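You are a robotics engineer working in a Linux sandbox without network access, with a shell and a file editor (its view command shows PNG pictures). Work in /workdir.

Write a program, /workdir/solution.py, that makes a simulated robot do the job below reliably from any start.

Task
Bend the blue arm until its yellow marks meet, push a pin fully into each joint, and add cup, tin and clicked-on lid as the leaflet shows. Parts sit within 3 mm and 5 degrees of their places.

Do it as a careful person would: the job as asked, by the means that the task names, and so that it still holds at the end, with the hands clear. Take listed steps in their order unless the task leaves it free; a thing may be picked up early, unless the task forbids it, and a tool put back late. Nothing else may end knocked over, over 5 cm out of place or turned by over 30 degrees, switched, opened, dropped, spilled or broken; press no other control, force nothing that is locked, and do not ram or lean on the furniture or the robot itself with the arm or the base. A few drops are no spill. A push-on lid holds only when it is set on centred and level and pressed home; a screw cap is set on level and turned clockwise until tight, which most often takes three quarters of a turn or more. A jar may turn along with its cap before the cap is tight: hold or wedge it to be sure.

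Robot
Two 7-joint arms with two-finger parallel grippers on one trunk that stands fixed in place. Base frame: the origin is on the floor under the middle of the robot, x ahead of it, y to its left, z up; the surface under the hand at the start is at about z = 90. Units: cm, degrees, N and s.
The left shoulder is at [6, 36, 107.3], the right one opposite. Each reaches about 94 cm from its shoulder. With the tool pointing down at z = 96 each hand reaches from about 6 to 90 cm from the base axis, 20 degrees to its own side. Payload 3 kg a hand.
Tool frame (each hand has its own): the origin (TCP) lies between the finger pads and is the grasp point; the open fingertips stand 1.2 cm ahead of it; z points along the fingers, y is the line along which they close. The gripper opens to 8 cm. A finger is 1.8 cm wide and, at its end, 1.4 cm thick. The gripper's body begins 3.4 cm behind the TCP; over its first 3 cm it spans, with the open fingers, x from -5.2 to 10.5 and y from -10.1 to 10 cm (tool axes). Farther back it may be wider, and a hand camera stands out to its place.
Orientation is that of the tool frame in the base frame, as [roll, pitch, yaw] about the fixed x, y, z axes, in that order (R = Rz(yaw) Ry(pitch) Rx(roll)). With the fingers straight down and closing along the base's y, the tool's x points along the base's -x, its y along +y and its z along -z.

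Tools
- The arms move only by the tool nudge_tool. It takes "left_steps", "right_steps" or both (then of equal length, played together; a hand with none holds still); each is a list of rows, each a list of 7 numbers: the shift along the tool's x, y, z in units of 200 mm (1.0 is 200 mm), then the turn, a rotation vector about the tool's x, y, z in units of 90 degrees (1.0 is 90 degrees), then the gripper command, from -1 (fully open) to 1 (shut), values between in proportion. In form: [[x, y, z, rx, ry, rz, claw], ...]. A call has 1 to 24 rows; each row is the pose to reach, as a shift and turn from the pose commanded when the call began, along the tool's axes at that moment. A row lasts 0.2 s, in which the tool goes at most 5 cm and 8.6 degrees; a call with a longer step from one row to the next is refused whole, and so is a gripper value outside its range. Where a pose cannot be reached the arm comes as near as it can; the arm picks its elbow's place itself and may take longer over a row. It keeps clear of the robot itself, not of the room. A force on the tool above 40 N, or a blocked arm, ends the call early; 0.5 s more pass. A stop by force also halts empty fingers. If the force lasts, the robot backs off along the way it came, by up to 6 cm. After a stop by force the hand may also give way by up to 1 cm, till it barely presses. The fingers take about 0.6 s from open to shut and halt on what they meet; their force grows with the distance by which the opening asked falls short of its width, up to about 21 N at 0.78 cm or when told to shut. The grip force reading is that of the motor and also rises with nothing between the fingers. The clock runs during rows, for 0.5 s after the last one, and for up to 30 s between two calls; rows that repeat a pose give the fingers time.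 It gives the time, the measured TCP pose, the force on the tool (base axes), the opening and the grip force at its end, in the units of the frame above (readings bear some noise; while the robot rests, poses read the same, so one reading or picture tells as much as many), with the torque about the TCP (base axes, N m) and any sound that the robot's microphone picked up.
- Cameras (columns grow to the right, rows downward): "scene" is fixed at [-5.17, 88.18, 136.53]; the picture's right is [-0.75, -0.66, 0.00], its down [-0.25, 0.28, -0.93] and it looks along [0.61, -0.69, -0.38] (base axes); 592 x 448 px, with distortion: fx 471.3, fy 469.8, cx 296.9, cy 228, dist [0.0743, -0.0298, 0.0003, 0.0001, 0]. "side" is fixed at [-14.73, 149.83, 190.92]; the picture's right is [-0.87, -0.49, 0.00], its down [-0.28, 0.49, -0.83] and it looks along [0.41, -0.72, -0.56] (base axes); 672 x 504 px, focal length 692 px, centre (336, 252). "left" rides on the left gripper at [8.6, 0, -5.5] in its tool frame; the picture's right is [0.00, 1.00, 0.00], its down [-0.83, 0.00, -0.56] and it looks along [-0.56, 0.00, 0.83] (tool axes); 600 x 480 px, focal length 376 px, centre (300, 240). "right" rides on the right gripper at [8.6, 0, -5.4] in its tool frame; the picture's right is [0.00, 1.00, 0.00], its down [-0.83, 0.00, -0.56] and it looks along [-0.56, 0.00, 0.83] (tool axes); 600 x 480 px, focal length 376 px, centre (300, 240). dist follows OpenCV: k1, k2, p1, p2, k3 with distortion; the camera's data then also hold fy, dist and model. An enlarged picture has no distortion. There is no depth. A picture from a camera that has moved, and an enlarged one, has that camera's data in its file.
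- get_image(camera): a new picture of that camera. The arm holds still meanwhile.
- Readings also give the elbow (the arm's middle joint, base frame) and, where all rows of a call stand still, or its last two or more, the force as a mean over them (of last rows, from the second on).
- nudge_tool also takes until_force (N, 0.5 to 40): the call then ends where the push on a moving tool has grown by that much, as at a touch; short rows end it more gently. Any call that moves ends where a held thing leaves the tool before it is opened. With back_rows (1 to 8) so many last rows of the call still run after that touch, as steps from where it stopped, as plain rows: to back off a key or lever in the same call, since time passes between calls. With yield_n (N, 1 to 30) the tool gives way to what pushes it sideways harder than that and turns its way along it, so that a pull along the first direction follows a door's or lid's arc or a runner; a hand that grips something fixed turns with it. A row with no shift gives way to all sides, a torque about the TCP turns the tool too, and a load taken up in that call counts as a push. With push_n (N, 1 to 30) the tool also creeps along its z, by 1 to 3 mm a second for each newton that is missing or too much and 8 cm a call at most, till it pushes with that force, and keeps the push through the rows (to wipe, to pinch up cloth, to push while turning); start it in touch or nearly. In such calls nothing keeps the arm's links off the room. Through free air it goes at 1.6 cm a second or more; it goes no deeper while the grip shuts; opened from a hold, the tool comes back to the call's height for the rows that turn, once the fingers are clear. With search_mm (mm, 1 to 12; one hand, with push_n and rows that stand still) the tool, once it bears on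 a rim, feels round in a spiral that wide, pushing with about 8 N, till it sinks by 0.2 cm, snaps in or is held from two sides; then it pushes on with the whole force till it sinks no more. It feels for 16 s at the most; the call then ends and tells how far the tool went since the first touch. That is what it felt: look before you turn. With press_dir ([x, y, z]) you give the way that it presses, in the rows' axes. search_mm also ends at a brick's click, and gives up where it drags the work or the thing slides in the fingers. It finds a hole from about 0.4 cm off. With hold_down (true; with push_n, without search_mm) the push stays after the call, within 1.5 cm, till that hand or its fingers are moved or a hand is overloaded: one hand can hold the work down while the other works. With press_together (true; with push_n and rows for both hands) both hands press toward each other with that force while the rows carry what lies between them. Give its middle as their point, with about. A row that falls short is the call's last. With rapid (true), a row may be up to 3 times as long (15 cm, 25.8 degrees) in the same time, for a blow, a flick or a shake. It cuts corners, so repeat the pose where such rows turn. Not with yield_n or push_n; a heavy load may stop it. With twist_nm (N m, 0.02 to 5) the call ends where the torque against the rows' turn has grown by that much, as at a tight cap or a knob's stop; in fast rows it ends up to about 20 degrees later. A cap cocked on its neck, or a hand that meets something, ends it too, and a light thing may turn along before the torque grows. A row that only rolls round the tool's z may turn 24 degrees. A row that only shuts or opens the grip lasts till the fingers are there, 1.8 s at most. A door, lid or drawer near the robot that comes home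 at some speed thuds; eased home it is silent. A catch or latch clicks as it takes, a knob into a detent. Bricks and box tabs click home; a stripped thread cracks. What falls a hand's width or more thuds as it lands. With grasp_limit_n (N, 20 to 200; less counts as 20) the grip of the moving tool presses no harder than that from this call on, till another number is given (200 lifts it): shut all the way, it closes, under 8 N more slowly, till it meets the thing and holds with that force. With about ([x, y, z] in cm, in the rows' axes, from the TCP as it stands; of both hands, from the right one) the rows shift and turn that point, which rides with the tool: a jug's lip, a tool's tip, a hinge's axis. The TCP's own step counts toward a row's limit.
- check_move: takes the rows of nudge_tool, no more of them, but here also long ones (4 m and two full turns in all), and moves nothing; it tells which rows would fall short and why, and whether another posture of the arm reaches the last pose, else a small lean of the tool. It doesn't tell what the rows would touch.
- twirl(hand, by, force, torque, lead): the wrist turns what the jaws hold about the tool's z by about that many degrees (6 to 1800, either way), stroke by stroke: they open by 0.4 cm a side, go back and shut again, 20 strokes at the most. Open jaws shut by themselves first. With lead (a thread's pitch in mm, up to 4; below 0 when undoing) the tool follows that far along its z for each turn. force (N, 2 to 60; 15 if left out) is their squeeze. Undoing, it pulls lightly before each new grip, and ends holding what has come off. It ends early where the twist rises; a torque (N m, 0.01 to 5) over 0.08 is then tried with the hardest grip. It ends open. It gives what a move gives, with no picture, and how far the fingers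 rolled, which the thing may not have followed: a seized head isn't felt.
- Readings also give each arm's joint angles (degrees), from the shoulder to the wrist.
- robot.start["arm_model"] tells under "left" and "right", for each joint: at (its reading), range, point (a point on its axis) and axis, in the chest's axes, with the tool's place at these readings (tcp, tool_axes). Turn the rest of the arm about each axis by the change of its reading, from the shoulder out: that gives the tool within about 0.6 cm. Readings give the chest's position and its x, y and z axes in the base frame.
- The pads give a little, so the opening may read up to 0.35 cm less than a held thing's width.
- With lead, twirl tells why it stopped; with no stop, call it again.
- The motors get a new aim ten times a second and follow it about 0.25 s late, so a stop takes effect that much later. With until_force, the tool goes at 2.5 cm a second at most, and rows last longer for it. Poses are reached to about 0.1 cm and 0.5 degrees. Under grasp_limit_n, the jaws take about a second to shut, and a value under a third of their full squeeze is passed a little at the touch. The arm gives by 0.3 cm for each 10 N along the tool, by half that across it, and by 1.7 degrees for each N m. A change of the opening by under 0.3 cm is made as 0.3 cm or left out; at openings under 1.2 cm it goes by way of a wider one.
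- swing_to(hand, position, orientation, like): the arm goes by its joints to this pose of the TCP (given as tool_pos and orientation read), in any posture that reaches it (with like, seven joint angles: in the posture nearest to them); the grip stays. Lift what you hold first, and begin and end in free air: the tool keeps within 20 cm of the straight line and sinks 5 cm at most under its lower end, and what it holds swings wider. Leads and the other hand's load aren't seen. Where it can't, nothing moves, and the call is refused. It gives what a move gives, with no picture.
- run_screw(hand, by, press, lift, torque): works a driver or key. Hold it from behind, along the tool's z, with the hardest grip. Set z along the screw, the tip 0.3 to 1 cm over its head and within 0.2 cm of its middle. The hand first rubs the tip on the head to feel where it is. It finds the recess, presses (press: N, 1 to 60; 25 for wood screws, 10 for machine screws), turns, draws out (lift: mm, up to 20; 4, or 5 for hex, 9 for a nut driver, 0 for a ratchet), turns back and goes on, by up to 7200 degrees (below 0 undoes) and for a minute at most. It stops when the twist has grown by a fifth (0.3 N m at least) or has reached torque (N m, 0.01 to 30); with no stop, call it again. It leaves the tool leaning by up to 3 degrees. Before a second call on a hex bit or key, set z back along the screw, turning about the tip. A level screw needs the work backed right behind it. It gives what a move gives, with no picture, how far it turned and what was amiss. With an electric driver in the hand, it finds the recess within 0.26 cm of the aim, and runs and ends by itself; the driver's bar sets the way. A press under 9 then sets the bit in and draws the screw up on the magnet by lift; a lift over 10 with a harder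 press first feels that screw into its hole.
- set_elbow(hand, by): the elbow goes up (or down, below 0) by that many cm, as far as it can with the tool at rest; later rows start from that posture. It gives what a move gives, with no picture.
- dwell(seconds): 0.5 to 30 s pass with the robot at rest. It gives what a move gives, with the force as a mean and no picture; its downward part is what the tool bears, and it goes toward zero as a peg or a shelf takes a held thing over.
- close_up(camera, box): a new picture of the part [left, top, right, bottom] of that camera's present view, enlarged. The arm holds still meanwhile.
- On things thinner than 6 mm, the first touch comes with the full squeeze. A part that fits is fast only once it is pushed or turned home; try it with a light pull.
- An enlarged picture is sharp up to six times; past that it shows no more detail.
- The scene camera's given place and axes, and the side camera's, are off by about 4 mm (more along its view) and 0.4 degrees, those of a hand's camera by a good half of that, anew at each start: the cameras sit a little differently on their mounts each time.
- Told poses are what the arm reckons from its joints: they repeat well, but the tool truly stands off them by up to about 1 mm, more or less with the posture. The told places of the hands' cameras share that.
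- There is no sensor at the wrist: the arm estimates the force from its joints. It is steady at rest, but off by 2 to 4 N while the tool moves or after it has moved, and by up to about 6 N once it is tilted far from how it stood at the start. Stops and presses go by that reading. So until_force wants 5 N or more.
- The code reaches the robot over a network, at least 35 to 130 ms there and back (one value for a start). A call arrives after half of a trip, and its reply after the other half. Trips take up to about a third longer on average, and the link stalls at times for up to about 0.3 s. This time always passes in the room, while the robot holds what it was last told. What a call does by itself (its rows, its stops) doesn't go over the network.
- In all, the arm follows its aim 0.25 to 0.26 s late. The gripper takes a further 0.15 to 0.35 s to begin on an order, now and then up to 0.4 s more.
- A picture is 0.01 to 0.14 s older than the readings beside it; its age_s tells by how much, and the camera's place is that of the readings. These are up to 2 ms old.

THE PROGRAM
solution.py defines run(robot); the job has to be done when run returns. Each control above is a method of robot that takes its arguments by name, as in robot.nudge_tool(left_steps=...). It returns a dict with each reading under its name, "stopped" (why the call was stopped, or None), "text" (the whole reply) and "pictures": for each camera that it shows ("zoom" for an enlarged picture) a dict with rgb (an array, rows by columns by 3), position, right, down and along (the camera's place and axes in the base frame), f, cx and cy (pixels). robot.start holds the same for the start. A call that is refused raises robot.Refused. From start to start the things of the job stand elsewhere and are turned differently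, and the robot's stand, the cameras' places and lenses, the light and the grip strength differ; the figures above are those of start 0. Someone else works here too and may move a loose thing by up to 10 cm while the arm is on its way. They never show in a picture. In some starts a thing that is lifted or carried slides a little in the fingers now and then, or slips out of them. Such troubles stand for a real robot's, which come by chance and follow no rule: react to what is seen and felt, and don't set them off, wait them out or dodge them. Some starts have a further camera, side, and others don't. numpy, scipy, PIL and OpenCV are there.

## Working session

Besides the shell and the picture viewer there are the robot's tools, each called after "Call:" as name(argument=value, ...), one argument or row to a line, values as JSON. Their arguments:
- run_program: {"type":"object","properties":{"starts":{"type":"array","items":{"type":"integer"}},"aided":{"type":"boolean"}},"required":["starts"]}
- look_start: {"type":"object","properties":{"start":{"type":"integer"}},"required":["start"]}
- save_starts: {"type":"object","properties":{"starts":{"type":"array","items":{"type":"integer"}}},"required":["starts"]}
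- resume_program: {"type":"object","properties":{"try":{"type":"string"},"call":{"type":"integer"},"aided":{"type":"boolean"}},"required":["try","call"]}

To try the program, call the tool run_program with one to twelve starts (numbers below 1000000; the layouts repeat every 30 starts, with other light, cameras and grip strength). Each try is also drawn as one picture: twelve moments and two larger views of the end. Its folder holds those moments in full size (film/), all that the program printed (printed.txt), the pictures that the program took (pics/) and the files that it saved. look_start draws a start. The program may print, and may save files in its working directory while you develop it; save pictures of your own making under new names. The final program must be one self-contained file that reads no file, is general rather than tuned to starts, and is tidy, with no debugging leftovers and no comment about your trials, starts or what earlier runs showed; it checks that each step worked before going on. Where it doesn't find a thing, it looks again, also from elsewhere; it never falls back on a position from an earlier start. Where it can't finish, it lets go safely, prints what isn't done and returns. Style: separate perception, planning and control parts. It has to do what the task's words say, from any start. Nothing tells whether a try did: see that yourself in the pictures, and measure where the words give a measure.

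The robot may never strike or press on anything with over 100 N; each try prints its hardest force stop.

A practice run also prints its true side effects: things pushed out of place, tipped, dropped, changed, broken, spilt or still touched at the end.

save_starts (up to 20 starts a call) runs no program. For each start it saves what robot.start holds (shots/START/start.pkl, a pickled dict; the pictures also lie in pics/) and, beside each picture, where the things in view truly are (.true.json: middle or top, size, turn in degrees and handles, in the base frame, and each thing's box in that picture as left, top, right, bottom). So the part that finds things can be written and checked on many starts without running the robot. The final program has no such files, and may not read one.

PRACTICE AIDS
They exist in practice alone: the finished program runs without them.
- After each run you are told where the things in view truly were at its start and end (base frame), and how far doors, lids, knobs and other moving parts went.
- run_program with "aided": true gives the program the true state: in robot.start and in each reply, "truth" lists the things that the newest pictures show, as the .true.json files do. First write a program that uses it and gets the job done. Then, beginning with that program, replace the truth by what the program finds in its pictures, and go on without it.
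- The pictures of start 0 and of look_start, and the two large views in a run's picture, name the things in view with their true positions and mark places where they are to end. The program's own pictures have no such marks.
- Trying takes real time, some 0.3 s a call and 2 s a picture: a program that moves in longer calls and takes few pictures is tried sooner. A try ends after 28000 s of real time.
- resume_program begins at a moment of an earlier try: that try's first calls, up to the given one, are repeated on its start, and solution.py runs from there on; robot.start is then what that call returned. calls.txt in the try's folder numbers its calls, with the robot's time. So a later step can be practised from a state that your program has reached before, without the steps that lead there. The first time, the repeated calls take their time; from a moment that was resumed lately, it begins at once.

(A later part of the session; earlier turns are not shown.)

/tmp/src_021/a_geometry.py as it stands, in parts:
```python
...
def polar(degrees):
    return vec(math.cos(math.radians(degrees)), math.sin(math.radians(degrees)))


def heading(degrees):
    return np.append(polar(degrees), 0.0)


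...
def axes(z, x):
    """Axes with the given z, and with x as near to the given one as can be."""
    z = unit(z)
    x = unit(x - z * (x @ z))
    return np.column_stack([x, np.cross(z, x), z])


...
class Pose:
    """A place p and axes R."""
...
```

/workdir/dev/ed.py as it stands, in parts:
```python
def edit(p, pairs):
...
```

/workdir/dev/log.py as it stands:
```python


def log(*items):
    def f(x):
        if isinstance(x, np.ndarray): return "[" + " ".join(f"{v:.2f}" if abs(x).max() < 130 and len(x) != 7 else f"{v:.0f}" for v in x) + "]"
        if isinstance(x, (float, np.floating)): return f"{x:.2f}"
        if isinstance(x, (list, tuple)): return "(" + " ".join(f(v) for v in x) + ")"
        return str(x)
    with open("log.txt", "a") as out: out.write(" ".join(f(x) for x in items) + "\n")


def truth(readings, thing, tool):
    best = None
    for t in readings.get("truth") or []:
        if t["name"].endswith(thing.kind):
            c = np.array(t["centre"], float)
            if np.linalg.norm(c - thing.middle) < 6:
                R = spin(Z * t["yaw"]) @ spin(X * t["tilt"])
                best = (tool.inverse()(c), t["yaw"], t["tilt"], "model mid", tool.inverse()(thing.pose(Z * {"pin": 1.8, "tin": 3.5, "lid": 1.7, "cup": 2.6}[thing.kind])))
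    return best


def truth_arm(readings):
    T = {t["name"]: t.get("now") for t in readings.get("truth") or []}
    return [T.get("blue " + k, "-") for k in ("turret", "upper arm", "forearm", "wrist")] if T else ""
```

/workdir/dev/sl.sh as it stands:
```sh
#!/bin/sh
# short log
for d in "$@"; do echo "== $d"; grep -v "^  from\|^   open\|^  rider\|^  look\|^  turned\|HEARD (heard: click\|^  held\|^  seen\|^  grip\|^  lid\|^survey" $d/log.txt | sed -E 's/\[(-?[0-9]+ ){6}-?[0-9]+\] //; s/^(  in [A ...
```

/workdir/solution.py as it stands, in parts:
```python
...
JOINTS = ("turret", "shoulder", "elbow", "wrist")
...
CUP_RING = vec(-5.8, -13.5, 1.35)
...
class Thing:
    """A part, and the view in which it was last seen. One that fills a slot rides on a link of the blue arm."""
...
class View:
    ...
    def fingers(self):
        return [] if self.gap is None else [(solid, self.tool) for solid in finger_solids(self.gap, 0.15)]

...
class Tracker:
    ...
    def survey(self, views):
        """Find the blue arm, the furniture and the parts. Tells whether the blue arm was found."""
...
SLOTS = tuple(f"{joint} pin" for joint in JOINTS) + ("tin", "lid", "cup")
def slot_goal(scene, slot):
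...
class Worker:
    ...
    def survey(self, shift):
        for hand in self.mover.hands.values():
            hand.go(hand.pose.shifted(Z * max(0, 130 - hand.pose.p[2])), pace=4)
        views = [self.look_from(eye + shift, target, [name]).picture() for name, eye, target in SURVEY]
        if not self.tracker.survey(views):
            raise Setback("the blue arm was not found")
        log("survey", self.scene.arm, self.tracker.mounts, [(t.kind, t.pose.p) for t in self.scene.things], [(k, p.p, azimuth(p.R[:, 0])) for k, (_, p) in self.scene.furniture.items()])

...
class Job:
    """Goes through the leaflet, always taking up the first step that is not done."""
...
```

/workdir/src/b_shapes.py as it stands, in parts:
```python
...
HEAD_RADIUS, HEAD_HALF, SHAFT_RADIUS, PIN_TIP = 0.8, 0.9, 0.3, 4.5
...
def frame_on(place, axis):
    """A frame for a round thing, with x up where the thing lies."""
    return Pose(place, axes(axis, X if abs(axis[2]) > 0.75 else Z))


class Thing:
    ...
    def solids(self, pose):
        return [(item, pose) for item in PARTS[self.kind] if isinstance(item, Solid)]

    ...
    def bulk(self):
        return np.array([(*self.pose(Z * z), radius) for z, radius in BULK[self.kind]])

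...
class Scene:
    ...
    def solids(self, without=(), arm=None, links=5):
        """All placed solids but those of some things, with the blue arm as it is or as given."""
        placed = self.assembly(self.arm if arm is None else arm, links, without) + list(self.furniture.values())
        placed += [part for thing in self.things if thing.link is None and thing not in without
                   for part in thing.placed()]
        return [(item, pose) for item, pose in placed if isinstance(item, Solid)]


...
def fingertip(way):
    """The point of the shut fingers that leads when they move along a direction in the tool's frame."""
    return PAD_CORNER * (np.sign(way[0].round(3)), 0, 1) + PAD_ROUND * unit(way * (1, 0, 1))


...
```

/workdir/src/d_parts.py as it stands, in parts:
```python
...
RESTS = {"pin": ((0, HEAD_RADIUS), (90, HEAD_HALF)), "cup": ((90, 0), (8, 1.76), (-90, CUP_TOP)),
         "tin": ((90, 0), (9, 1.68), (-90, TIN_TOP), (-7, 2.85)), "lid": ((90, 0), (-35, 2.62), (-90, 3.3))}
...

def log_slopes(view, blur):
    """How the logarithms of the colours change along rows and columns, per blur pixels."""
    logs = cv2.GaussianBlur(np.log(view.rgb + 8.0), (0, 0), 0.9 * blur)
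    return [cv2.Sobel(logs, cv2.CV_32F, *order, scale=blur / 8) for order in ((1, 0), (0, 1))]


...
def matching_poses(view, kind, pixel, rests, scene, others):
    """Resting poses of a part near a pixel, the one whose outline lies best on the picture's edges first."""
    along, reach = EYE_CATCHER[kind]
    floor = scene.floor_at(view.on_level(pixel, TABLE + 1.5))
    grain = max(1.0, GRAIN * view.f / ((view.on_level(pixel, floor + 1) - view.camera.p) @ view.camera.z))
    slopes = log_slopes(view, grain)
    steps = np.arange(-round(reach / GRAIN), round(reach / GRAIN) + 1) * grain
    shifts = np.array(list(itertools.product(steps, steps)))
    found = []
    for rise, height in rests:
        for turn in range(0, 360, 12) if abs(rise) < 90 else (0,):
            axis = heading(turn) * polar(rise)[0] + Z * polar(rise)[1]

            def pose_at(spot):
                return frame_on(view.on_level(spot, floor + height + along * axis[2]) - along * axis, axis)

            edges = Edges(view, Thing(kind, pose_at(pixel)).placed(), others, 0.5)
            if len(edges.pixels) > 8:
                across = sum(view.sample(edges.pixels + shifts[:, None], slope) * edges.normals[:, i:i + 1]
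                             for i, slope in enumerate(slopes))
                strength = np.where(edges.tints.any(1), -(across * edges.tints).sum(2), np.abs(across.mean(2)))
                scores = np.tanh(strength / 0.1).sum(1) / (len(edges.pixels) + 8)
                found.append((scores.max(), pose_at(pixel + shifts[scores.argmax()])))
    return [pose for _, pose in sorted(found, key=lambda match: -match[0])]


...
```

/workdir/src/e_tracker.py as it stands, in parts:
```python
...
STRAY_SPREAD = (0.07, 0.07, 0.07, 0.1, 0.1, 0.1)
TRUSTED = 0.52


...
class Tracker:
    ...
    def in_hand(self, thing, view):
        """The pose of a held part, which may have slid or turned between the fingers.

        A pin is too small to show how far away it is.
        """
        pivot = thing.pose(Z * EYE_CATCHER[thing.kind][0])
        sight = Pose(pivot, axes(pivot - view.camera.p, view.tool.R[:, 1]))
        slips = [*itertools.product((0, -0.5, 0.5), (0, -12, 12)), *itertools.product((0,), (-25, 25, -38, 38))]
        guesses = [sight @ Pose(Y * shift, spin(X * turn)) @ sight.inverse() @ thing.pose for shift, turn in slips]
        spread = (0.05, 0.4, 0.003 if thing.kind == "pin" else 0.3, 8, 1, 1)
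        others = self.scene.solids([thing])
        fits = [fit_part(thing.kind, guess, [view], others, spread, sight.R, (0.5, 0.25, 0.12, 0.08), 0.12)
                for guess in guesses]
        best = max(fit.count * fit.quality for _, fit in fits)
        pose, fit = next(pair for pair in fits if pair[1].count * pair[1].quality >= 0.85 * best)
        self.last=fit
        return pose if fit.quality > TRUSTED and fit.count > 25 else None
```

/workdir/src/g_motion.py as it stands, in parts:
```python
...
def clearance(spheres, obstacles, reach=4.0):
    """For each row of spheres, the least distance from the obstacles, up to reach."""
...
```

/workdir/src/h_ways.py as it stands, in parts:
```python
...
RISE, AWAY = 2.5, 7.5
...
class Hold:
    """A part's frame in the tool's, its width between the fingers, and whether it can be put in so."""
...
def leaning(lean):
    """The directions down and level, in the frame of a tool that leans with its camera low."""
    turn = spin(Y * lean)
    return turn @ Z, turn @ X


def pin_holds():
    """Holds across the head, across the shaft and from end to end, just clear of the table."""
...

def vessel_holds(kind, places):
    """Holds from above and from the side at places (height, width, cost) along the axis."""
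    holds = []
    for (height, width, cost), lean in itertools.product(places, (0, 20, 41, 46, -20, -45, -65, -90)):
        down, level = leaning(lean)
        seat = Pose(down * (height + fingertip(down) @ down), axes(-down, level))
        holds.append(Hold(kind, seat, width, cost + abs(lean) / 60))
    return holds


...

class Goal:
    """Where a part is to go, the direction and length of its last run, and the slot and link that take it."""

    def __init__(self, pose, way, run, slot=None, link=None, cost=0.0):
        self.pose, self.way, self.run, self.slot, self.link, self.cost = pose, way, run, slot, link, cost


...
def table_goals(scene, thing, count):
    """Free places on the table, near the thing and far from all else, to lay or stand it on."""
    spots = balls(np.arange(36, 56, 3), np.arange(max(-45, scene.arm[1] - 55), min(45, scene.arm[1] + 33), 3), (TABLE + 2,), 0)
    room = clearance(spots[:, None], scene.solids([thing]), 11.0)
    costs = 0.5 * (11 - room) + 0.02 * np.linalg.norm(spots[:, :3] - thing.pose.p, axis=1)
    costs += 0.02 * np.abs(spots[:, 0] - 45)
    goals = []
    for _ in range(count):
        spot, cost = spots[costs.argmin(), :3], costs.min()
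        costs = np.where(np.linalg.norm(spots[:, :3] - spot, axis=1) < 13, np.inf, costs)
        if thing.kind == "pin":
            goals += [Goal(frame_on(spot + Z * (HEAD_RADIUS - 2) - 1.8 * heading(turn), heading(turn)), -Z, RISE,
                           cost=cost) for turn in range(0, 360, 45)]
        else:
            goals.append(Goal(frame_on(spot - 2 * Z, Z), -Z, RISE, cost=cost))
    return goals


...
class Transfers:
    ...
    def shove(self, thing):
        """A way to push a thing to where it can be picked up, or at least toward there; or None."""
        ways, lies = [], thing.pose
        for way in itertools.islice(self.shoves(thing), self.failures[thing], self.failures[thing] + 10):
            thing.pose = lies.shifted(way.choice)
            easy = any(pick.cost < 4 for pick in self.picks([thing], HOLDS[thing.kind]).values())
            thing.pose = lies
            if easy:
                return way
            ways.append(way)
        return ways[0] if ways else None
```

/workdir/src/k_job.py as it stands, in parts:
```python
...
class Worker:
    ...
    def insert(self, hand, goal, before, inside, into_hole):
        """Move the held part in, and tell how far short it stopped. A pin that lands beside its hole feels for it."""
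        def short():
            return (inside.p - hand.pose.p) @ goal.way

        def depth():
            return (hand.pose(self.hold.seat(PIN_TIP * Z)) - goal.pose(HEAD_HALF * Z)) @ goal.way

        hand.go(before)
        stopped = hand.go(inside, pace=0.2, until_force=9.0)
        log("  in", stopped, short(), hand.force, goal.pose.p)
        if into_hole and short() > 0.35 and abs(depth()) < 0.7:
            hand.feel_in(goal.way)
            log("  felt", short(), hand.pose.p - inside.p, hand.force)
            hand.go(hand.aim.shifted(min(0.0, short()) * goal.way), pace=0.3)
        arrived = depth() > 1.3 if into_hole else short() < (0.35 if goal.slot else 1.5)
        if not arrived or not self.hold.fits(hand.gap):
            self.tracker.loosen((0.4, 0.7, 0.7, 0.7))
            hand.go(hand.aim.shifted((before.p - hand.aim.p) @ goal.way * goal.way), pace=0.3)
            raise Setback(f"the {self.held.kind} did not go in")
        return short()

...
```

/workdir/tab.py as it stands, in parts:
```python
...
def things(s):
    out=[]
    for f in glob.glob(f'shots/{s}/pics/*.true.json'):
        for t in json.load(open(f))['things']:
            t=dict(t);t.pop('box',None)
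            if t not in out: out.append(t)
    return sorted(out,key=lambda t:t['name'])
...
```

```bash
cd /workdir; sh dev/sl.sh runs/032_start37 | cut -c1-330 | head -40
```

```text
== runs/032_start37
pick tin [60.23 -25.77 90.00] right 0.66 [-0.00 -0.00 -1.00] 4.00 (225 0) HEARD (heard: thud) DROPPED tin SETBACK the tin slipped out of the fingers
pick tin [51.34 -32.66 92.85] left 4.42 [1.00 -0.00 -0.00] 4.00 (180 2) SETBACK the way is no longer free
pick tin [51.51 -33.15 92.85] right 6.19 [1.00 -0.00 -0.00] 4.00 (180 2) SETBACK the tin is not between the fingers
pick tin [55.58 -27.40 91.68] right 2.29 [0.91 -0.00 -0.42] 4.00 (180 0) place tin 2.18 (75 0 0.00) [62.68 -16.94 101.11] in False 0.06
pick lid [70.80 -31.99 90.00] right 1.04 [-0.34 -0.00 -0.94] 1.76 (210 0) HEARD (heard: thud) DROPPED lid SETBACK the lid slipped out of the fingers
pick lid [72.41 -31.68 90.00] right 0.73 [0.34 -0.00 -0.94] 1.76 (165 0) place lid 2.69 (210 0 0.30) [62.75 -16.99 107.30] in False 0.03 HEARD (heard: snap) bend 1 left bend 2 right bend 3 right
pick cup [66.85 -41.07 90.00] right 3.69 [-0.66 -0.00 -0.75] 5.00 (210 1) HEARD (heard: thud) DROPPED cup SETBACK the cup slipped out of the fingers
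shove cup [65.26 -42.59 95.25] right 1.51 [-10.98 0.63 0.00] 0.00 [-0.25 0.07 -0.97] shoved False [-11.59 0.65 0.02] [2.10 -1.70 -0.10]
shove cup [55.13 -40.12 95.25] right 1.56 [-10.98 -0.66 0.00] 0.00 [-0.25 -0.07 -0.97] shoved False [-11.62 -0.66 0.02] [1.00 -0.20 -0.30]
shove cup [44.89 -42.39 95.25] right 1.64 [-10.99 -0.50 0.00] 0.00 [-0.48 0.13 -0.87] shoved False [-11.59 -0.52 -0.02] [1.20 -0.50 0.10]
shove cup [35.01 -40.33 95.25] right 2.00 [-3.98 -0.38 0.00] 0.00 [-0.48 0.13 -0.87] shoved False [-4.59 -0.47 -0.01] [1.30 -0.50 0.60]
shove cup [31.61 -39.84 95.25] right 2.72 [-0.37 3.98 0.00] 0.00 [-0.43 0.25 -0.87] shoved False [-0.42 4.58 -0.00] [-1.30 -2.90 -0.40]
shove cup [31.45 -36.15 95.25] right 2.82 [0.52 3.97 0.00] 0.00 [-0.35 0.35 -0.87] shoved False [0.61 4.51 0.01] [-1.70 -2.10 0.20]
shove cup [31.74 -32.43 95.25] left 1.76 [-0.04 -4.00 0.00] 0.00 [-0.25 -0.43 -0.87] shoved False [-0.08 -4.64 0.02] [-1.20 -0.50 -1.00]
shove cup [30.39 -35.51 95.25] left 2.44 [0.92 -3.89 0.00] 0.00 [-0.25 -0.43 -0.87] shoved False [1.02 -4.47 -0.04] [-0.70 -0.20 -1.50]
pick cup [29.56 -38.68 90.00] left 4.38 [-0.72 -0.00 -0.69] 5.00 (60 1) SETBACK the cup is not where it was
shove cup [30.27 -39.17 95.25] left 3.02 [1.75 -3.60 0.00] 0.00 [0.09 -0.33 -0.94] shoved False [2.00 -4.17 0.01] [0.10 -0.10 0.40]
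shove cup [31.39 -42.60 95.25] right 2.73 [-0.02 4.00 0.00] 0.00 [-0.35 0.35 -0.87] shoved False [-0.05 4.58 -0.01] [-1.40 -3.50 0.00]
shove cup [30.42 -39.11 95.25] left 2.59 [1.05 -3.86 0.00] 0.00 [0.09 -0.33 -0.94] shoved False [1.19 -4.42 -0.02] [0.60 -0.10 0.00]
shove cup [31.18 -42.59 95.25] left 2.56 [0.32 -3.99 0.00] 0.00 [-0.35 -0.35 -0.87] shoved False [0.38 -4.55 -0.05] [-0.80 -0.80 0.30]
shove cup [31.67 -46.43 95.25] right 2.97 [-0.19 -4.00 0.00] 0.00 [-0.43 -0.25 -0.87] shoved False [-0.20 -4.60 0.01] [1.60 0.30 0.00]
shove cup [31.88 -50.14 95.25] right 2.01 [-0.70 3.94 0.00] 0.00 [-0.25 0.43 -0.87] shoved False [-0.78 4.48 -0.03] [-1.30 -2.20 0.90]
shove cup [30.61 -46.98 95.25] right 2.58 [0.53 3.96 0.00] 0.00 [-0.35 0.35 -0.87] shoved False [0.57 4.54 0.01] [-0.40 -2.60 0.20]
pick cup [29.90 -42.81 90.00] left 4.56 [-0.66 -0.00 -0.75] 5.00 (60 1) SETBACK the cup is not where it was
shove cup [30.54 -43.28 95.25] left 2.06 [0.49 -3.97 0.00] 0.00 [-0.35 -0.35 -0.87] shoved False [0.61 -4.55 -0.03] [-1.10 0.30 -0.20]
shove cup [30.90 -46.93 95.25] right 2.49 [0.48 3.97 0.00] 0.00 [-0.35 0.35 -0.87] shoved False [0.53 4.53 0.04] [-1.00 -1.80 0.80]
```

View /workdir/runs/032_start37/film.png

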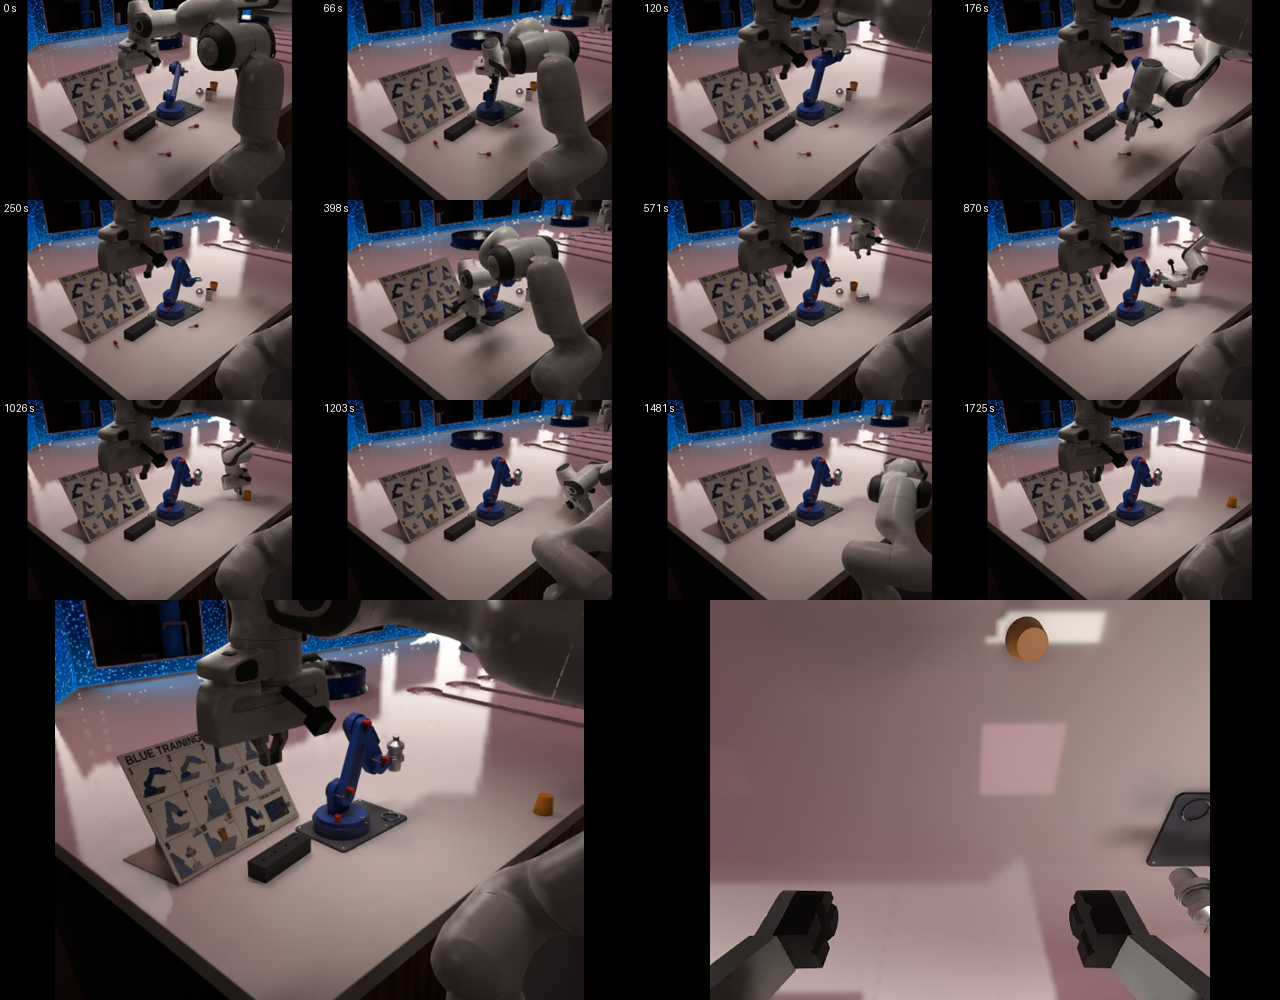

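```bash
cd /workdir/dev; python3 - <<'E'
from ed import edit
edit('h_ways.py',[(('def vessel_holds','class Goal'),'''def vessel_holds(kind, height, width, up=1):
    """Holds from above and from the side, with the fingertips at a height from the foot.

    With up = -1 they are for a vessel that stands on its head.
    """
    holds = []
    for lean in (0, 20, 41, 46, -20, -45, -65, -90):
        down, level = leaning(lean)
        seat = Pose(down * (up * height + fingertip(down) @ down), axes(-up * down, level))
        holds.append(Hold(kind, seat, width, abs(lean) / 60, up > 0))
    return holds


HOLDS = {"pin": pin_holds(), "lid": vessel_holds("lid", 2.15, 1.76),
         "tin": vessel_holds("tin", 4.75, 4.0) + vessel_holds("tin", 2.4, 3.7, -1),
         "cup": vessel_holds("cup", 3.2, 5.0) + vessel_holds("cup", 2.2, 4.15, -1)}


'''),
('''        if thing.kind == "pin":
            goals += [Goal(frame_on(spot + Z * (HEAD_RADIUS - 2) - 1.8 * heading(turn), heading(turn)), -Z, RISE,
                           cost=cost) for turn in range(0, 360, 45)]
        else:
            goals.append(Goal(frame_on(spot - 2 * Z, Z), -Z, RISE, cost=cost))
''','''        for rank, (rise, height) in enumerate(RESTS[thing.kind][:1 if thing.kind in ("pin", "lid") else 2]):
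            for axis in resting_axes(rise, 45):
                place = spot + Z * (height - 2) - 1.8 * axis * (1, 1, 0)
                goals.append(Goal(frame_on(place, axis), -Z, RISE, cost=cost + 3 * rank))
'''),
('''        return ways[0] if ways else None''','''        hemmed_in = clearance(thing.bulk(), self.scene.solids([thing]), 20.0) < 15
        return ways[0] if ways and hemmed_in else None''')])
edit('d_parts.py',[('''        for turn in range(0, 360, 12) if abs(rise) < 90 else (0,):
            axis = heading(turn) * polar(rise)[0] + Z * polar(rise)[1]

            def pose_at''','''        for axis in resting_axes(rise, 12):
            def pose_at'''),
('''def log_slopes(''','''def resting_axes(rise, step):
    """The directions, step degrees apart, of a part's axis that rises by so much."""
    turns = range(0, 360, step) if abs(rise) < 90 else (0,)
    return [heading(turn) * polar(rise)[0] + Z * polar(rise)[1] for turn in turns]


def log_slopes(''')])
E
sed -n '/^def edit/,$p' ed.py | head -20; grep -n -A3 "^HOLDS" ../src/h_ways.py | head; grep -c "^class Goal" ../src/h_ways.py
(timeout 550 python3 tv2.py 0 18 > /tmp/a.txt &  timeout 550 python3 tv2.py 18 36 > /tmp/b.txt; wait); cat /tmp/a.txt /tmp/b.txt | sort -k2,3 | grep -v lid
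```

```text
def edit(p, pairs):
    p='/workdir/src/'+p
    s=open(p).read()
    for a,b in pairs:
        if isinstance(a,tuple): a=s[s.index(a[0]):s.index(a[1],s.index(a[0]))]
        assert s.count(a)==1,(p,a,s.count(a))
        s=s.replace(a,b)
    open(p,'w').write(s)
129:HOLDS = {"pin": pin_holds(), "lid": vessel_holds("lid", 2.15, 1.76),
130-         "tin": vessel_holds("tin", 4.75, 4.0) + vessel_holds("tin", 2.4, 3.7, -1),
131-         "cup": vessel_holds("cup", 3.2, 5.0) + vessel_holds("cup", 2.2, 4.15, -1)}
132-
1
10 cup -90 az 297 rel [-12. -32.] table 2.0+12.4 lean 139 in 3.5+2.0 lean 46 8s
16 cup -90 az 67 rel [ -1. -41.] table 2.2+11.9 lean 115 in 3.4+2.0 lean 46 7s
22 cup -90 az 219 rel [-20. -34.] table 2.0+12.4 lean 139 in 3.4+2.0 lean 46 9s
28 cup -90 az 119 rel [  3. -26.] table 1.9+12.7 lean 139 in 3.5+1.9 lean 41 6s
34 cup -90 az 313 rel [  8. -24.] table 2.0+13.0 lean 139 in 3.6+2.0 lean 46 6s
4 cup -90 az 325 rel [ -8. -35.] table 1.9+12.4 lean 139 in 3.5+1.9 lean 41 10s
14 cup 8 az 108 rel [ -8. -24.] NONE picks 0 1s
2 cup 8 az 202 rel [-17. -35.] in 4.6+2.2 lean 46 1s
20 cup 8 az 230 rel [-14. -38.] in 4.4+2.5 lean 41 1s
26 cup 8 az 198 rel [  3. -37.] in 4.0+2.2 lean 41 1s
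32 cup 8 az 216 rel [  5. -36.] in 3.8+1.9 lean 41 1s
8 cup 8 az 87 rel [-14. -41.] in 4.5+2.9 lean 65 1s
1 tin -7 az 271 rel [ -6. -37.] table 3.3+7.9 lean 90 in 1.8+2.0 lean 41 14s
13 tin -7 az 103 rel [  2. -43.] in 3.9+2.4 lean 90 1s
19 tin -7 az 32 rel [  1. -34.] table 4.0+8.0 lean 90 in 1.8+2.0 lean 41 13s
25 tin -7 az 127 rel [  2. -42.] table 3.3+8.1 lean 90 in 2.0+1.9 lean 41 12s
31 tin -7 az 213 rel [  8. -29.] in 2.8+2.2 lean 46 1s
7 tin -7 az 109 rel [-14. -39.] in 3.2+2.5 lean 90 1s
11 tin -90 az 133 rel [ -7. -30.] table 2.5+10.7 lean 115 in 2.0+1.9 lean 41 12s
17 tin -90 az 359 rel [  3. -44.] table 2.4+11.0 lean 115 in 1.8+2.0 lean 41 13s
23 tin -90 az 149 rel [-12. -44.] table 2.3+10.8 lean 115 in 2.2+1.9 lean 65 16s
29 tin -90 az 354 rel [  4. -30.] table 3.5+10.0 lean 134 in 1.8+1.9 lean 41 13s
35 tin -90 az 293 rel [-17. -22.] table 2.4+10.8 lean 115 in 1.8+2.0 lean 41 11s
5 tin -90 az 235 rel [-15. -35.] table 2.3+10.8 lean 115 in 2.2+1.9 lean 65 14s
0 tin 9 az 309 rel [-21. -28.] in 1.9+2.0 lean 41 1s
12 tin 9 az 1 rel [ -6. -43.] in 2.9+2.0 lean 46 1s
18 tin 9 az 320 rel [  6. -44.] in 2.4+1.9 lean 65 2s
24 tin 9 az 256 rel [-10. -23.] in 3.1+1.9 lean 41 1s
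30 tin 9 az 141 rel [ -8. -27.] in 2.2+2.0 lean 41 1s
6 tin 9 az 3 rel [  7. -26.] in 3.0+1.9 lean 65 1s
```

```bash
cd /workdir; cat > dev/s_cup.py <<'E'


def run(robot):
    job = Job(robot); w = job.worker
    w.survey(np.zeros(3))
    job.scene.things = [t for t in job.scene.things if t.kind == "cup"]
    for slot in SLOTS[:6]:
        t = Thing(slot.split()[-1], slot_goal(job.scene, slot).pose); job.scene.things.append(t); w.seat(t, slot)
    job.corrections.update({j: 2 for j in JOINTS})
    job.run()
E
cat src/*.py dev/log.py dev/s_cup.py > solution.py; wc -l runs/032_start37/calls.txt; head -2 runs/032_start37/calls.txt; grep -n close_up runs/032_start37/calls.txt | tail -2; n=$(grep -n close_up runs/032_start37/calls.txt | tail -1 | cut -d: -f1); sed -n "$n,+16p" runs/032_start37/calls.txt | paste -sd' '
```

```text
674 runs/032_start37/calls.txt
1 1.5 s nudge_tool
2 2.8 s nudge_tool
316:316 774.5 s close_up
385:385 903.9 s close_up
385 903.9 s close_up 386 906.5 s nudge_tool 387 909.6 s nudge_tool 388 911.2 s nudge_tool 389 913.1 s swing_to 390 913.3 s get_image 391 917.7 s swing_to 392 917.8 s get_image 393 928.5 s swing_to 394 928.6 s get_image 395 931.0 s nudge_tool 396 936.4 s nudge_tool 397 937.8 s nudge_tool 398 943.3 s nudge_tool 399 948.8 s nudge_tool 400 954.2 s nudge_tool 401 956.6 s swing_to
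```

Call:
resume_program(
  try="032_start37",
  call=390,
  aided=true,
)

```text
start 37: the program ran to its end; ended at 1147 s after 115 calls; force stops 0; side effects: none; picture: runs/033_start37/film.png
truly, at the start (base frame, cm): red locking pin middle [46.7, 6.1, 90.8], turned -21.0 degrees; red locking pin middle [61.9, 16.4, 90.8], turned 80.0 degrees; red locking pin middle [60.4, 40.9, 90.8], turned 69.0 degrees; red locking pin middle [41.7, 31.5, 90.8], turned -53.0 degrees; small shaker tin middle [60.2, -25.8, 93.5], turned -130.0 degrees; small orange cup middle [66.8, -41.0, 92.6], turned -48.0 degrees; small shaker lid middle [70.8, -31.9, 91.7], turned -55.0 degrees; blue forearm middle [74.1, -12.6, 108.7], turned to -60.0 degrees (shut -90.0, open 15.0); blue wrist middle [75.9, -20.6, 105.1], turned to 45.0 degrees (shut -45.0, open 75.0); pin holder middle [62.0, 26.0, 92.0], turned -81.0 degrees; blue upper arm middle [65.6, -2.6, 105.8], turned to 30.0 degrees (shut -30.0, open 45.0); leaflet middle [83.1, 28.0, 103.3], turned -81.0 degrees; blue turret middle [64.0, 3.8, 96.9], turned to 30.0 degrees (shut -45.0, open 60.0)
truly, at the end (base frame, cm): red locking pin middle [62.1, 3.8, 102.4], turned -90.0 degrees; red locking pin middle [62.3, -10.3, 106.8], turned -89.0 degrees; red locking pin middle [62.2, -1.7, 118.2], turned -89.0 degrees; red locking pin middle [60.6, 8.2, 94.1], turned 50.0 degrees; small shaker tin middle [62.6, -17.1, 105.0], turned 100.0 degrees; small orange cup middle [57.7, -10.0, 93.4], turned 119.0 degrees; small shaker lid middle [62.6, -17.0, 109.4], turned -10.0 degrees
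truly, parts that move: blue forearm turns from -90 (shut) to 15 (open) degrees: -60 at the start, -60 to 4.5 on the way, 0.3 at the end; blue wrist turns from -45 (shut) to 75 (open) degrees: 45 at the start, -0.7 to 45 on the way, -0.6 at the end; blue upper arm turns from -30 (shut) to 45 (open) degrees: 30 at the start, -0.1 to 30 on the way, 0.1 at the end; blue turret turns from -45 (shut) to 60 (open) degrees: 30 at the start, 0.5 to 30 on the way, 0.9 at the end
Cup: the cup did not go in.
Cup: the cup did not go in.
Cup: the cup did not go in.
Done.
```

```bash
cd /workdir; grep -v "^  look\|^  from\|open\|rider" runs/033_start37/log.txt | cut -c1-150 | head -50
```

```text
survey [63.56 3.52 89.96 -0.01 0.82 0.09 0.47 -0.28] [-0.03 0.00 0.60 0.02 -0.07 0.17 0.28 -0.16 -0.16 -0.01 -0.06 0.08] ((cup [65.36 -42.62 95.25]) (
pick cup [65.36 -42.62 95.25] right [-10 21 -20 108 68 89 48] 2.17 [-0.91 0.00 0.42] 4.15 (285 1)
  seen True [65.34 -42.50 95.25] [-0.00 -0.00 -1.00]
  seen True [65.35 -42.47 95.25] [0.00 -0.00 -1.00]
  grip 4.09 [-2.50 1.30 2.40]
  held 0.99 155 ([1.23 0.13 -0.77] [-0.90 -0.01 0.45]) true ([-1.48 0.03 0.56] -72.00 180 model mid [-1.40 -0.00 0.66])
place cup [-2 -2 -14 131 15 82 -158] 13.31 (180 0 1.50) [46.26 -43.26 91.76]
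  held 0.98 161 ([1.07 0.08 -0.72] [-0.88 -0.04 0.48]) true ([-1.49 0.04 0.56] -121.00 81 model mid [-1.10 0.12 0.39])
  in False 0.05 [-0.30 -1.50 1.70] [46.26 -43.26 91.76]
pick cup [45.52 -43.17 91.76] left [51 45 21 73 -54 34 -123] 3.85 [-0.66 -0.00 -0.75] 5.00 (0 0)
  seen True [45.59 -43.21 91.76] [-0.74 0.66 0.14]
  seen True [45.58 -43.22 91.76] [-0.73 0.66 0.14]
  grip 4.92 [0.50 -0.50 1.10]
  held 0.98 147 ([3.08 0.05 3.25] [-0.69 0.01 -0.73]) true ([1.21 -0.03 1.38] -124.00 82 model mid [1.24 -0.00 1.43])
place cup [-62 -61 100 114 50 28 21] 2.30 (180 1 0.00) [57.77 -9.86 90.71]
  held 0.95 132 ([3.19 -0.08 2.98] [-0.67 0.01 -0.74]) true ([1.34 -0.10 1.28] 135.00 2 model mid [1.30 0.08 1.36])
  in True 0.69 [0.70 -0.20 0.30] [57.80 -9.93 90.81]
SETBACK the cup did not go in
place cup [-64 -60 100 113 49 29 21] 1.30 (180 1 0.00) [57.80 -9.93 90.81]
  held 0.95 130 ([3.21 -0.06 3.02] [-0.67 0.01 -0.75]) true ([1.33 -0.01 1.37] 135.00 0 model mid [1.45 -0.06 1.05])
  in True 0.66 [0.10 -0.20 2.10] [57.78 -9.95 90.82]
SETBACK the cup did not go in
place cup [-64 -55 102 114 43 27 25] 1.32 (180 1 0.00) [57.78 -9.95 90.82]
  held 0.96 131 ([3.15 -0.08 3.00] [-0.66 0.01 -0.75]) true ([1.34 -0.09 1.29] 134.00 0 model mid [1.48 -0.05 1.08])
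  in True 0.72 [1.00 -0.20 2.10] [57.77 -9.93 90.79]
SETBACK the cup did not go in
place cup [-58 -45 110 113 24 21 35] 1.34 (165 0 0.00) [45.00 -21.00 90.00]
  held 0.96 132 ([3.18 -0.10 2.98] [-0.67 0.01 -0.75]) true ([1.32 -0.11 1.24] 119.00 0 model mid [1.43 -0.07 1.05])
  in False 0.13 [1.80 0.00 3.80] [45.00 -21.00 90.00]
pick cup [45.22 -21.03 90.00] left [-58 -35 114 110 -8 35 72] 4.22 [-0.66 -0.00 -0.75] 5.00 (180 1)
  seen True [45.20 -21.04 90.00] [0.00 -0.00 1.00]
  seen True [45.22 -21.05 90.00] [-0.00 -0.00 1.00]
  grip 4.98 [0.10 -0.50 0.70]
  held 0.93 136 ([3.08 0.00 3.16] [-0.66 -0.00 -0.75]) true ([1.20 0.03 1.49] 119.00 0 model mid [1.24 0.00 1.43])
place cup [-73 -35 114 117 -2 19 54] 1.67 (180 1 0.00) [57.83 -9.95 90.77]
  held 0.95 153 ([2.88 -0.00 3.45] [-0.66 -0.01 -0.75]) true ([1.12 -0.04 1.43] 119.00 1 model mid [1.35 -0.00 1.22])
  in False 0.03 [0.80 0.50 1.20] [57.77 -9.94 90.76]
```

```bash
cd /workdir; python3 - <<'E'
import re,glob,numpy as np
rows=[]
H={'tin':3.5,'lid':1.7,'cup':2.6}
for f in sorted(glob.glob('runs/02[4-9]*/log.txt')+glob.glob('runs/03*/log.txt')):
    first=None;kind=None
    for l in open(f):
        if l.startswith('pick'): kind=l.split()[1];first=None
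        if l.startswith('  held') and kind in H:
            v=re.findall(r'\[([^\]]*)\]',l)
            if len(v)==4:
                p,z,t,m0=[np.array(x.split(),float) for x in v]
                if first is None: first=m0
                s=t-np.array((8.6,0,-5.45));s/=np.linalg.norm(s);u=np.cross(s,(0,1,0))
                m=p+H[kind]*z
                if np.linalg.norm(m-t)<1: rows.append((list(H).index(kind),(m-t)@s,(first-t)@s,(m-t)@u,(first-t)@u,(m-t)[1],(first-t)[1]))
a=np.array(rows,float);np.set_printoptions(precision=2,suppress=True)
for e,k in enumerate(H):
    m=a[:,0]==e;print(k,m.sum())
    for i,n in enumerate(('depth est','depth nominal','across est','across nominal','y est','y nominal')): print('  %-15s'%n,np.percentile(a[m,i+1],[0,5,25,50,75,95,100]))
E
grep -h -A7 "^place cup" runs/02[5-9]*/log.txt runs/030*/log.txt | grep "^  in" | cut -c1-16 | paste -sd' '
```

```text
tin 51
  depth est       [-0.04 -0.    0.08  0.11  0.15  0.19  0.2 ]
  depth nominal   [-0.12 -0.08 -0.02  0.02  0.06  0.14  0.16]
  across est      [-0.1  -0.07 -0.02  0.01  0.04  0.11  0.15]
  across nominal  [-0.08 -0.07 -0.02 -0.    0.03  0.1   0.15]
  y est           [-0.12 -0.1  -0.04 -0.02  0.    0.05  0.1 ]
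  y nominal       [-0.11 -0.08 -0.01  0.01  0.03  0.07  0.1 ]
lid 53
  depth est       [-0.13 -0.11 -0.08 -0.04  0.01  0.07  0.15]
  depth nominal   [-0.26 -0.21 -0.15 -0.12 -0.08 -0.01  0.11]
  across est      [-0.06 -0.04 -0.02  0.01  0.03  0.08  0.12]
  across nominal  [0.08 0.08 0.11 0.15 0.21 0.28 0.31]
  y est           [-0.13 -0.08 -0.03  0.    0.03  0.07  0.1 ]
  y nominal       [-0.09 -0.07 -0.02  0.    0.03  0.06  0.13]
cup 55
  depth est       [-0.4  -0.27 -0.06  0.01  0.05  0.09  0.1 ]
  depth nominal   [-0.1  -0.07  0.    0.05  0.1   0.17  0.19]
  across est      [-0.13 -0.09 -0.04 -0.    0.05  0.09  0.12]
  across nominal  [-0.16 -0.13 -0.06 -0.03  0.02  0.04  0.14]
  y est           [-0.08 -0.07 -0.03  0.    0.04  0.09  0.11]
  y nominal       [-0.12 -0.09 -0.03  0.02  0.04  0.09  0.12]
  in False 0.01    in False 0.01    in False 0.03    in False 0.06    in False 0.01    in False 0.01    in False 0.05    in False 0.05    in False -0.00   in False 0.05    in False 0.09    in False 0.08    in False 0.05    in False 0.03    in False 0.01 
```

```bash
cd /workdir/dev; python3 - <<'E'
from ed import edit
edit('e_tracker.py',[('''        """The pose of a held part, which may have slid or turned between the fingers.

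        A pin is too small to show how far away it is.
        """
''','''        """The pose of a held part, which may have slid or turned between the fingers."""
'''),('''0.003 if thing.kind == "pin" else 0.3, 8, 1, 1)''','''DEPTH_SPREAD[thing.kind], 8, 1, 1)'''),
('''TRUSTED = 0.52
''','''# How far a picture may move a held part along the line of sight, which pin and cup hardly show.
DEPTH_SPREAD = {"pin": 0.003, "cup": 0.04, "tin": 0.3, "lid": 0.3}
# The share of a part's edges that a picture has to confirm.
TRUSTED = 0.52
''')])
edit('k_job.py',[('''        """Move the held part in, and tell how far short it stopped. A pin that lands beside its hole feels for it."""
''','''        """Move the held part in, and tell how far short it stopped. A pin or cup that lands on a rim feels round."""
'''),('''        if into_hole and short() > 0.35 and abs(depth()) < 0.7:
''','''        on_rim = abs(depth()) < 0.7 if into_hole else goal.slot == "cup" and short() < 1.0
        if short() > 0.35 and on_rim:
''')])
E
cd ..; cat > dev/s_cup2.py <<'E'


CUP_RING[:2] += (0.25, 0.3)
E
cat src/*.py dev/log.py dev/s_cup.py dev/s_cup2.py > solution.py; n=$(grep -n close_up runs/030_start37/calls.txt | tail -3 | head -1| cut -d: -f1); sed -n "$((n-12)),+12p" runs/030_start37/calls.txt | paste -sd' '
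```

```text
314 709.6 s swing_to 315 710.8 s nudge_tool 316 711.0 s get_image 317 718.2 s swing_to 318 718.4 s get_image 319 720.7 s nudge_tool 320 724.9 s nudge_tool 321 725.0 s get_image 322 728.2 s nudge_tool 323 729.9 s nudge_tool 324 732.9 s nudge_tool 325 733.1 s get_image 326 733.8 s close_up
```

Call:
resume_program(
  try="030_start37",
  call=316,
  aided=true,
)

```text
start 37: the program ran to its end; ended at 815 s after 45 calls; force stops 0; side effects: none; picture: runs/034_start37/film.png
truly, at the start (base frame, cm): red locking pin middle [46.7, 6.1, 90.8], turned -21.0 degrees; red locking pin middle [61.9, 16.4, 90.8], turned 80.0 degrees; red locking pin middle [60.4, 40.9, 90.8], turned 69.0 degrees; red locking pin middle [41.7, 31.5, 90.8], turned -53.0 degrees; small shaker tin middle [60.2, -25.8, 93.5], turned -130.0 degrees; small orange cup middle [66.8, -41.0, 92.6], turned -48.0 degrees; small shaker lid middle [70.8, -31.9, 91.7], turned -55.0 degrees; blue forearm middle [74.1, -12.6, 108.7], turned to -60.0 degrees (shut -90.0, open 15.0); blue wrist middle [75.9, -20.6, 105.1], turned to 45.0 degrees (shut -45.0, open 75.0); pin holder middle [62.0, 26.0, 92.0], turned -81.0 degrees; blue upper arm middle [65.6, -2.6, 105.8], turned to 30.0 degrees (shut -30.0, open 45.0); leaflet middle [83.1, 28.0, 103.3], turned -81.0 degrees; blue turret middle [64.0, 3.8, 96.9], turned to 30.0 degrees (shut -45.0, open 60.0)
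truly, at the end (base frame, cm): red locking pin middle [62.1, 3.8, 102.4], turned -90.0 degrees; red locking pin middle [62.2, -10.3, 106.8], turned -90.0 degrees; red locking pin middle [62.2, -1.7, 118.2], turned -89.0 degrees; red locking pin middle [60.6, 8.2, 94.1], turned 55.0 degrees; small shaker tin middle [62.3, -17.1, 105.0], turned -129.0 degrees; small orange cup middle [57.8, -9.9, 93.4], turned -107.0 degrees; small shaker lid middle [62.3, -17.1, 109.4], turned -39.0 degrees
truly, parts that move: blue forearm turns from -90 (shut) to 15 (open) degrees: -60 at the start, -60 to 4.6 on the way, 0.2 at the end; blue wrist turns from -45 (shut) to 75 (open) degrees: 45 at the start, -0.8 to 45 on the way, -0.5 at the end; blue upper arm turns from -30 (shut) to 45 (open) degrees: 30 at the start, -0 to 30 on the way, 0.1 at the end; blue turret turns from -45 (shut) to 60 (open) degrees: 30 at the start, -0.2 to 30 on the way, 0.4 at the end
Done.
```

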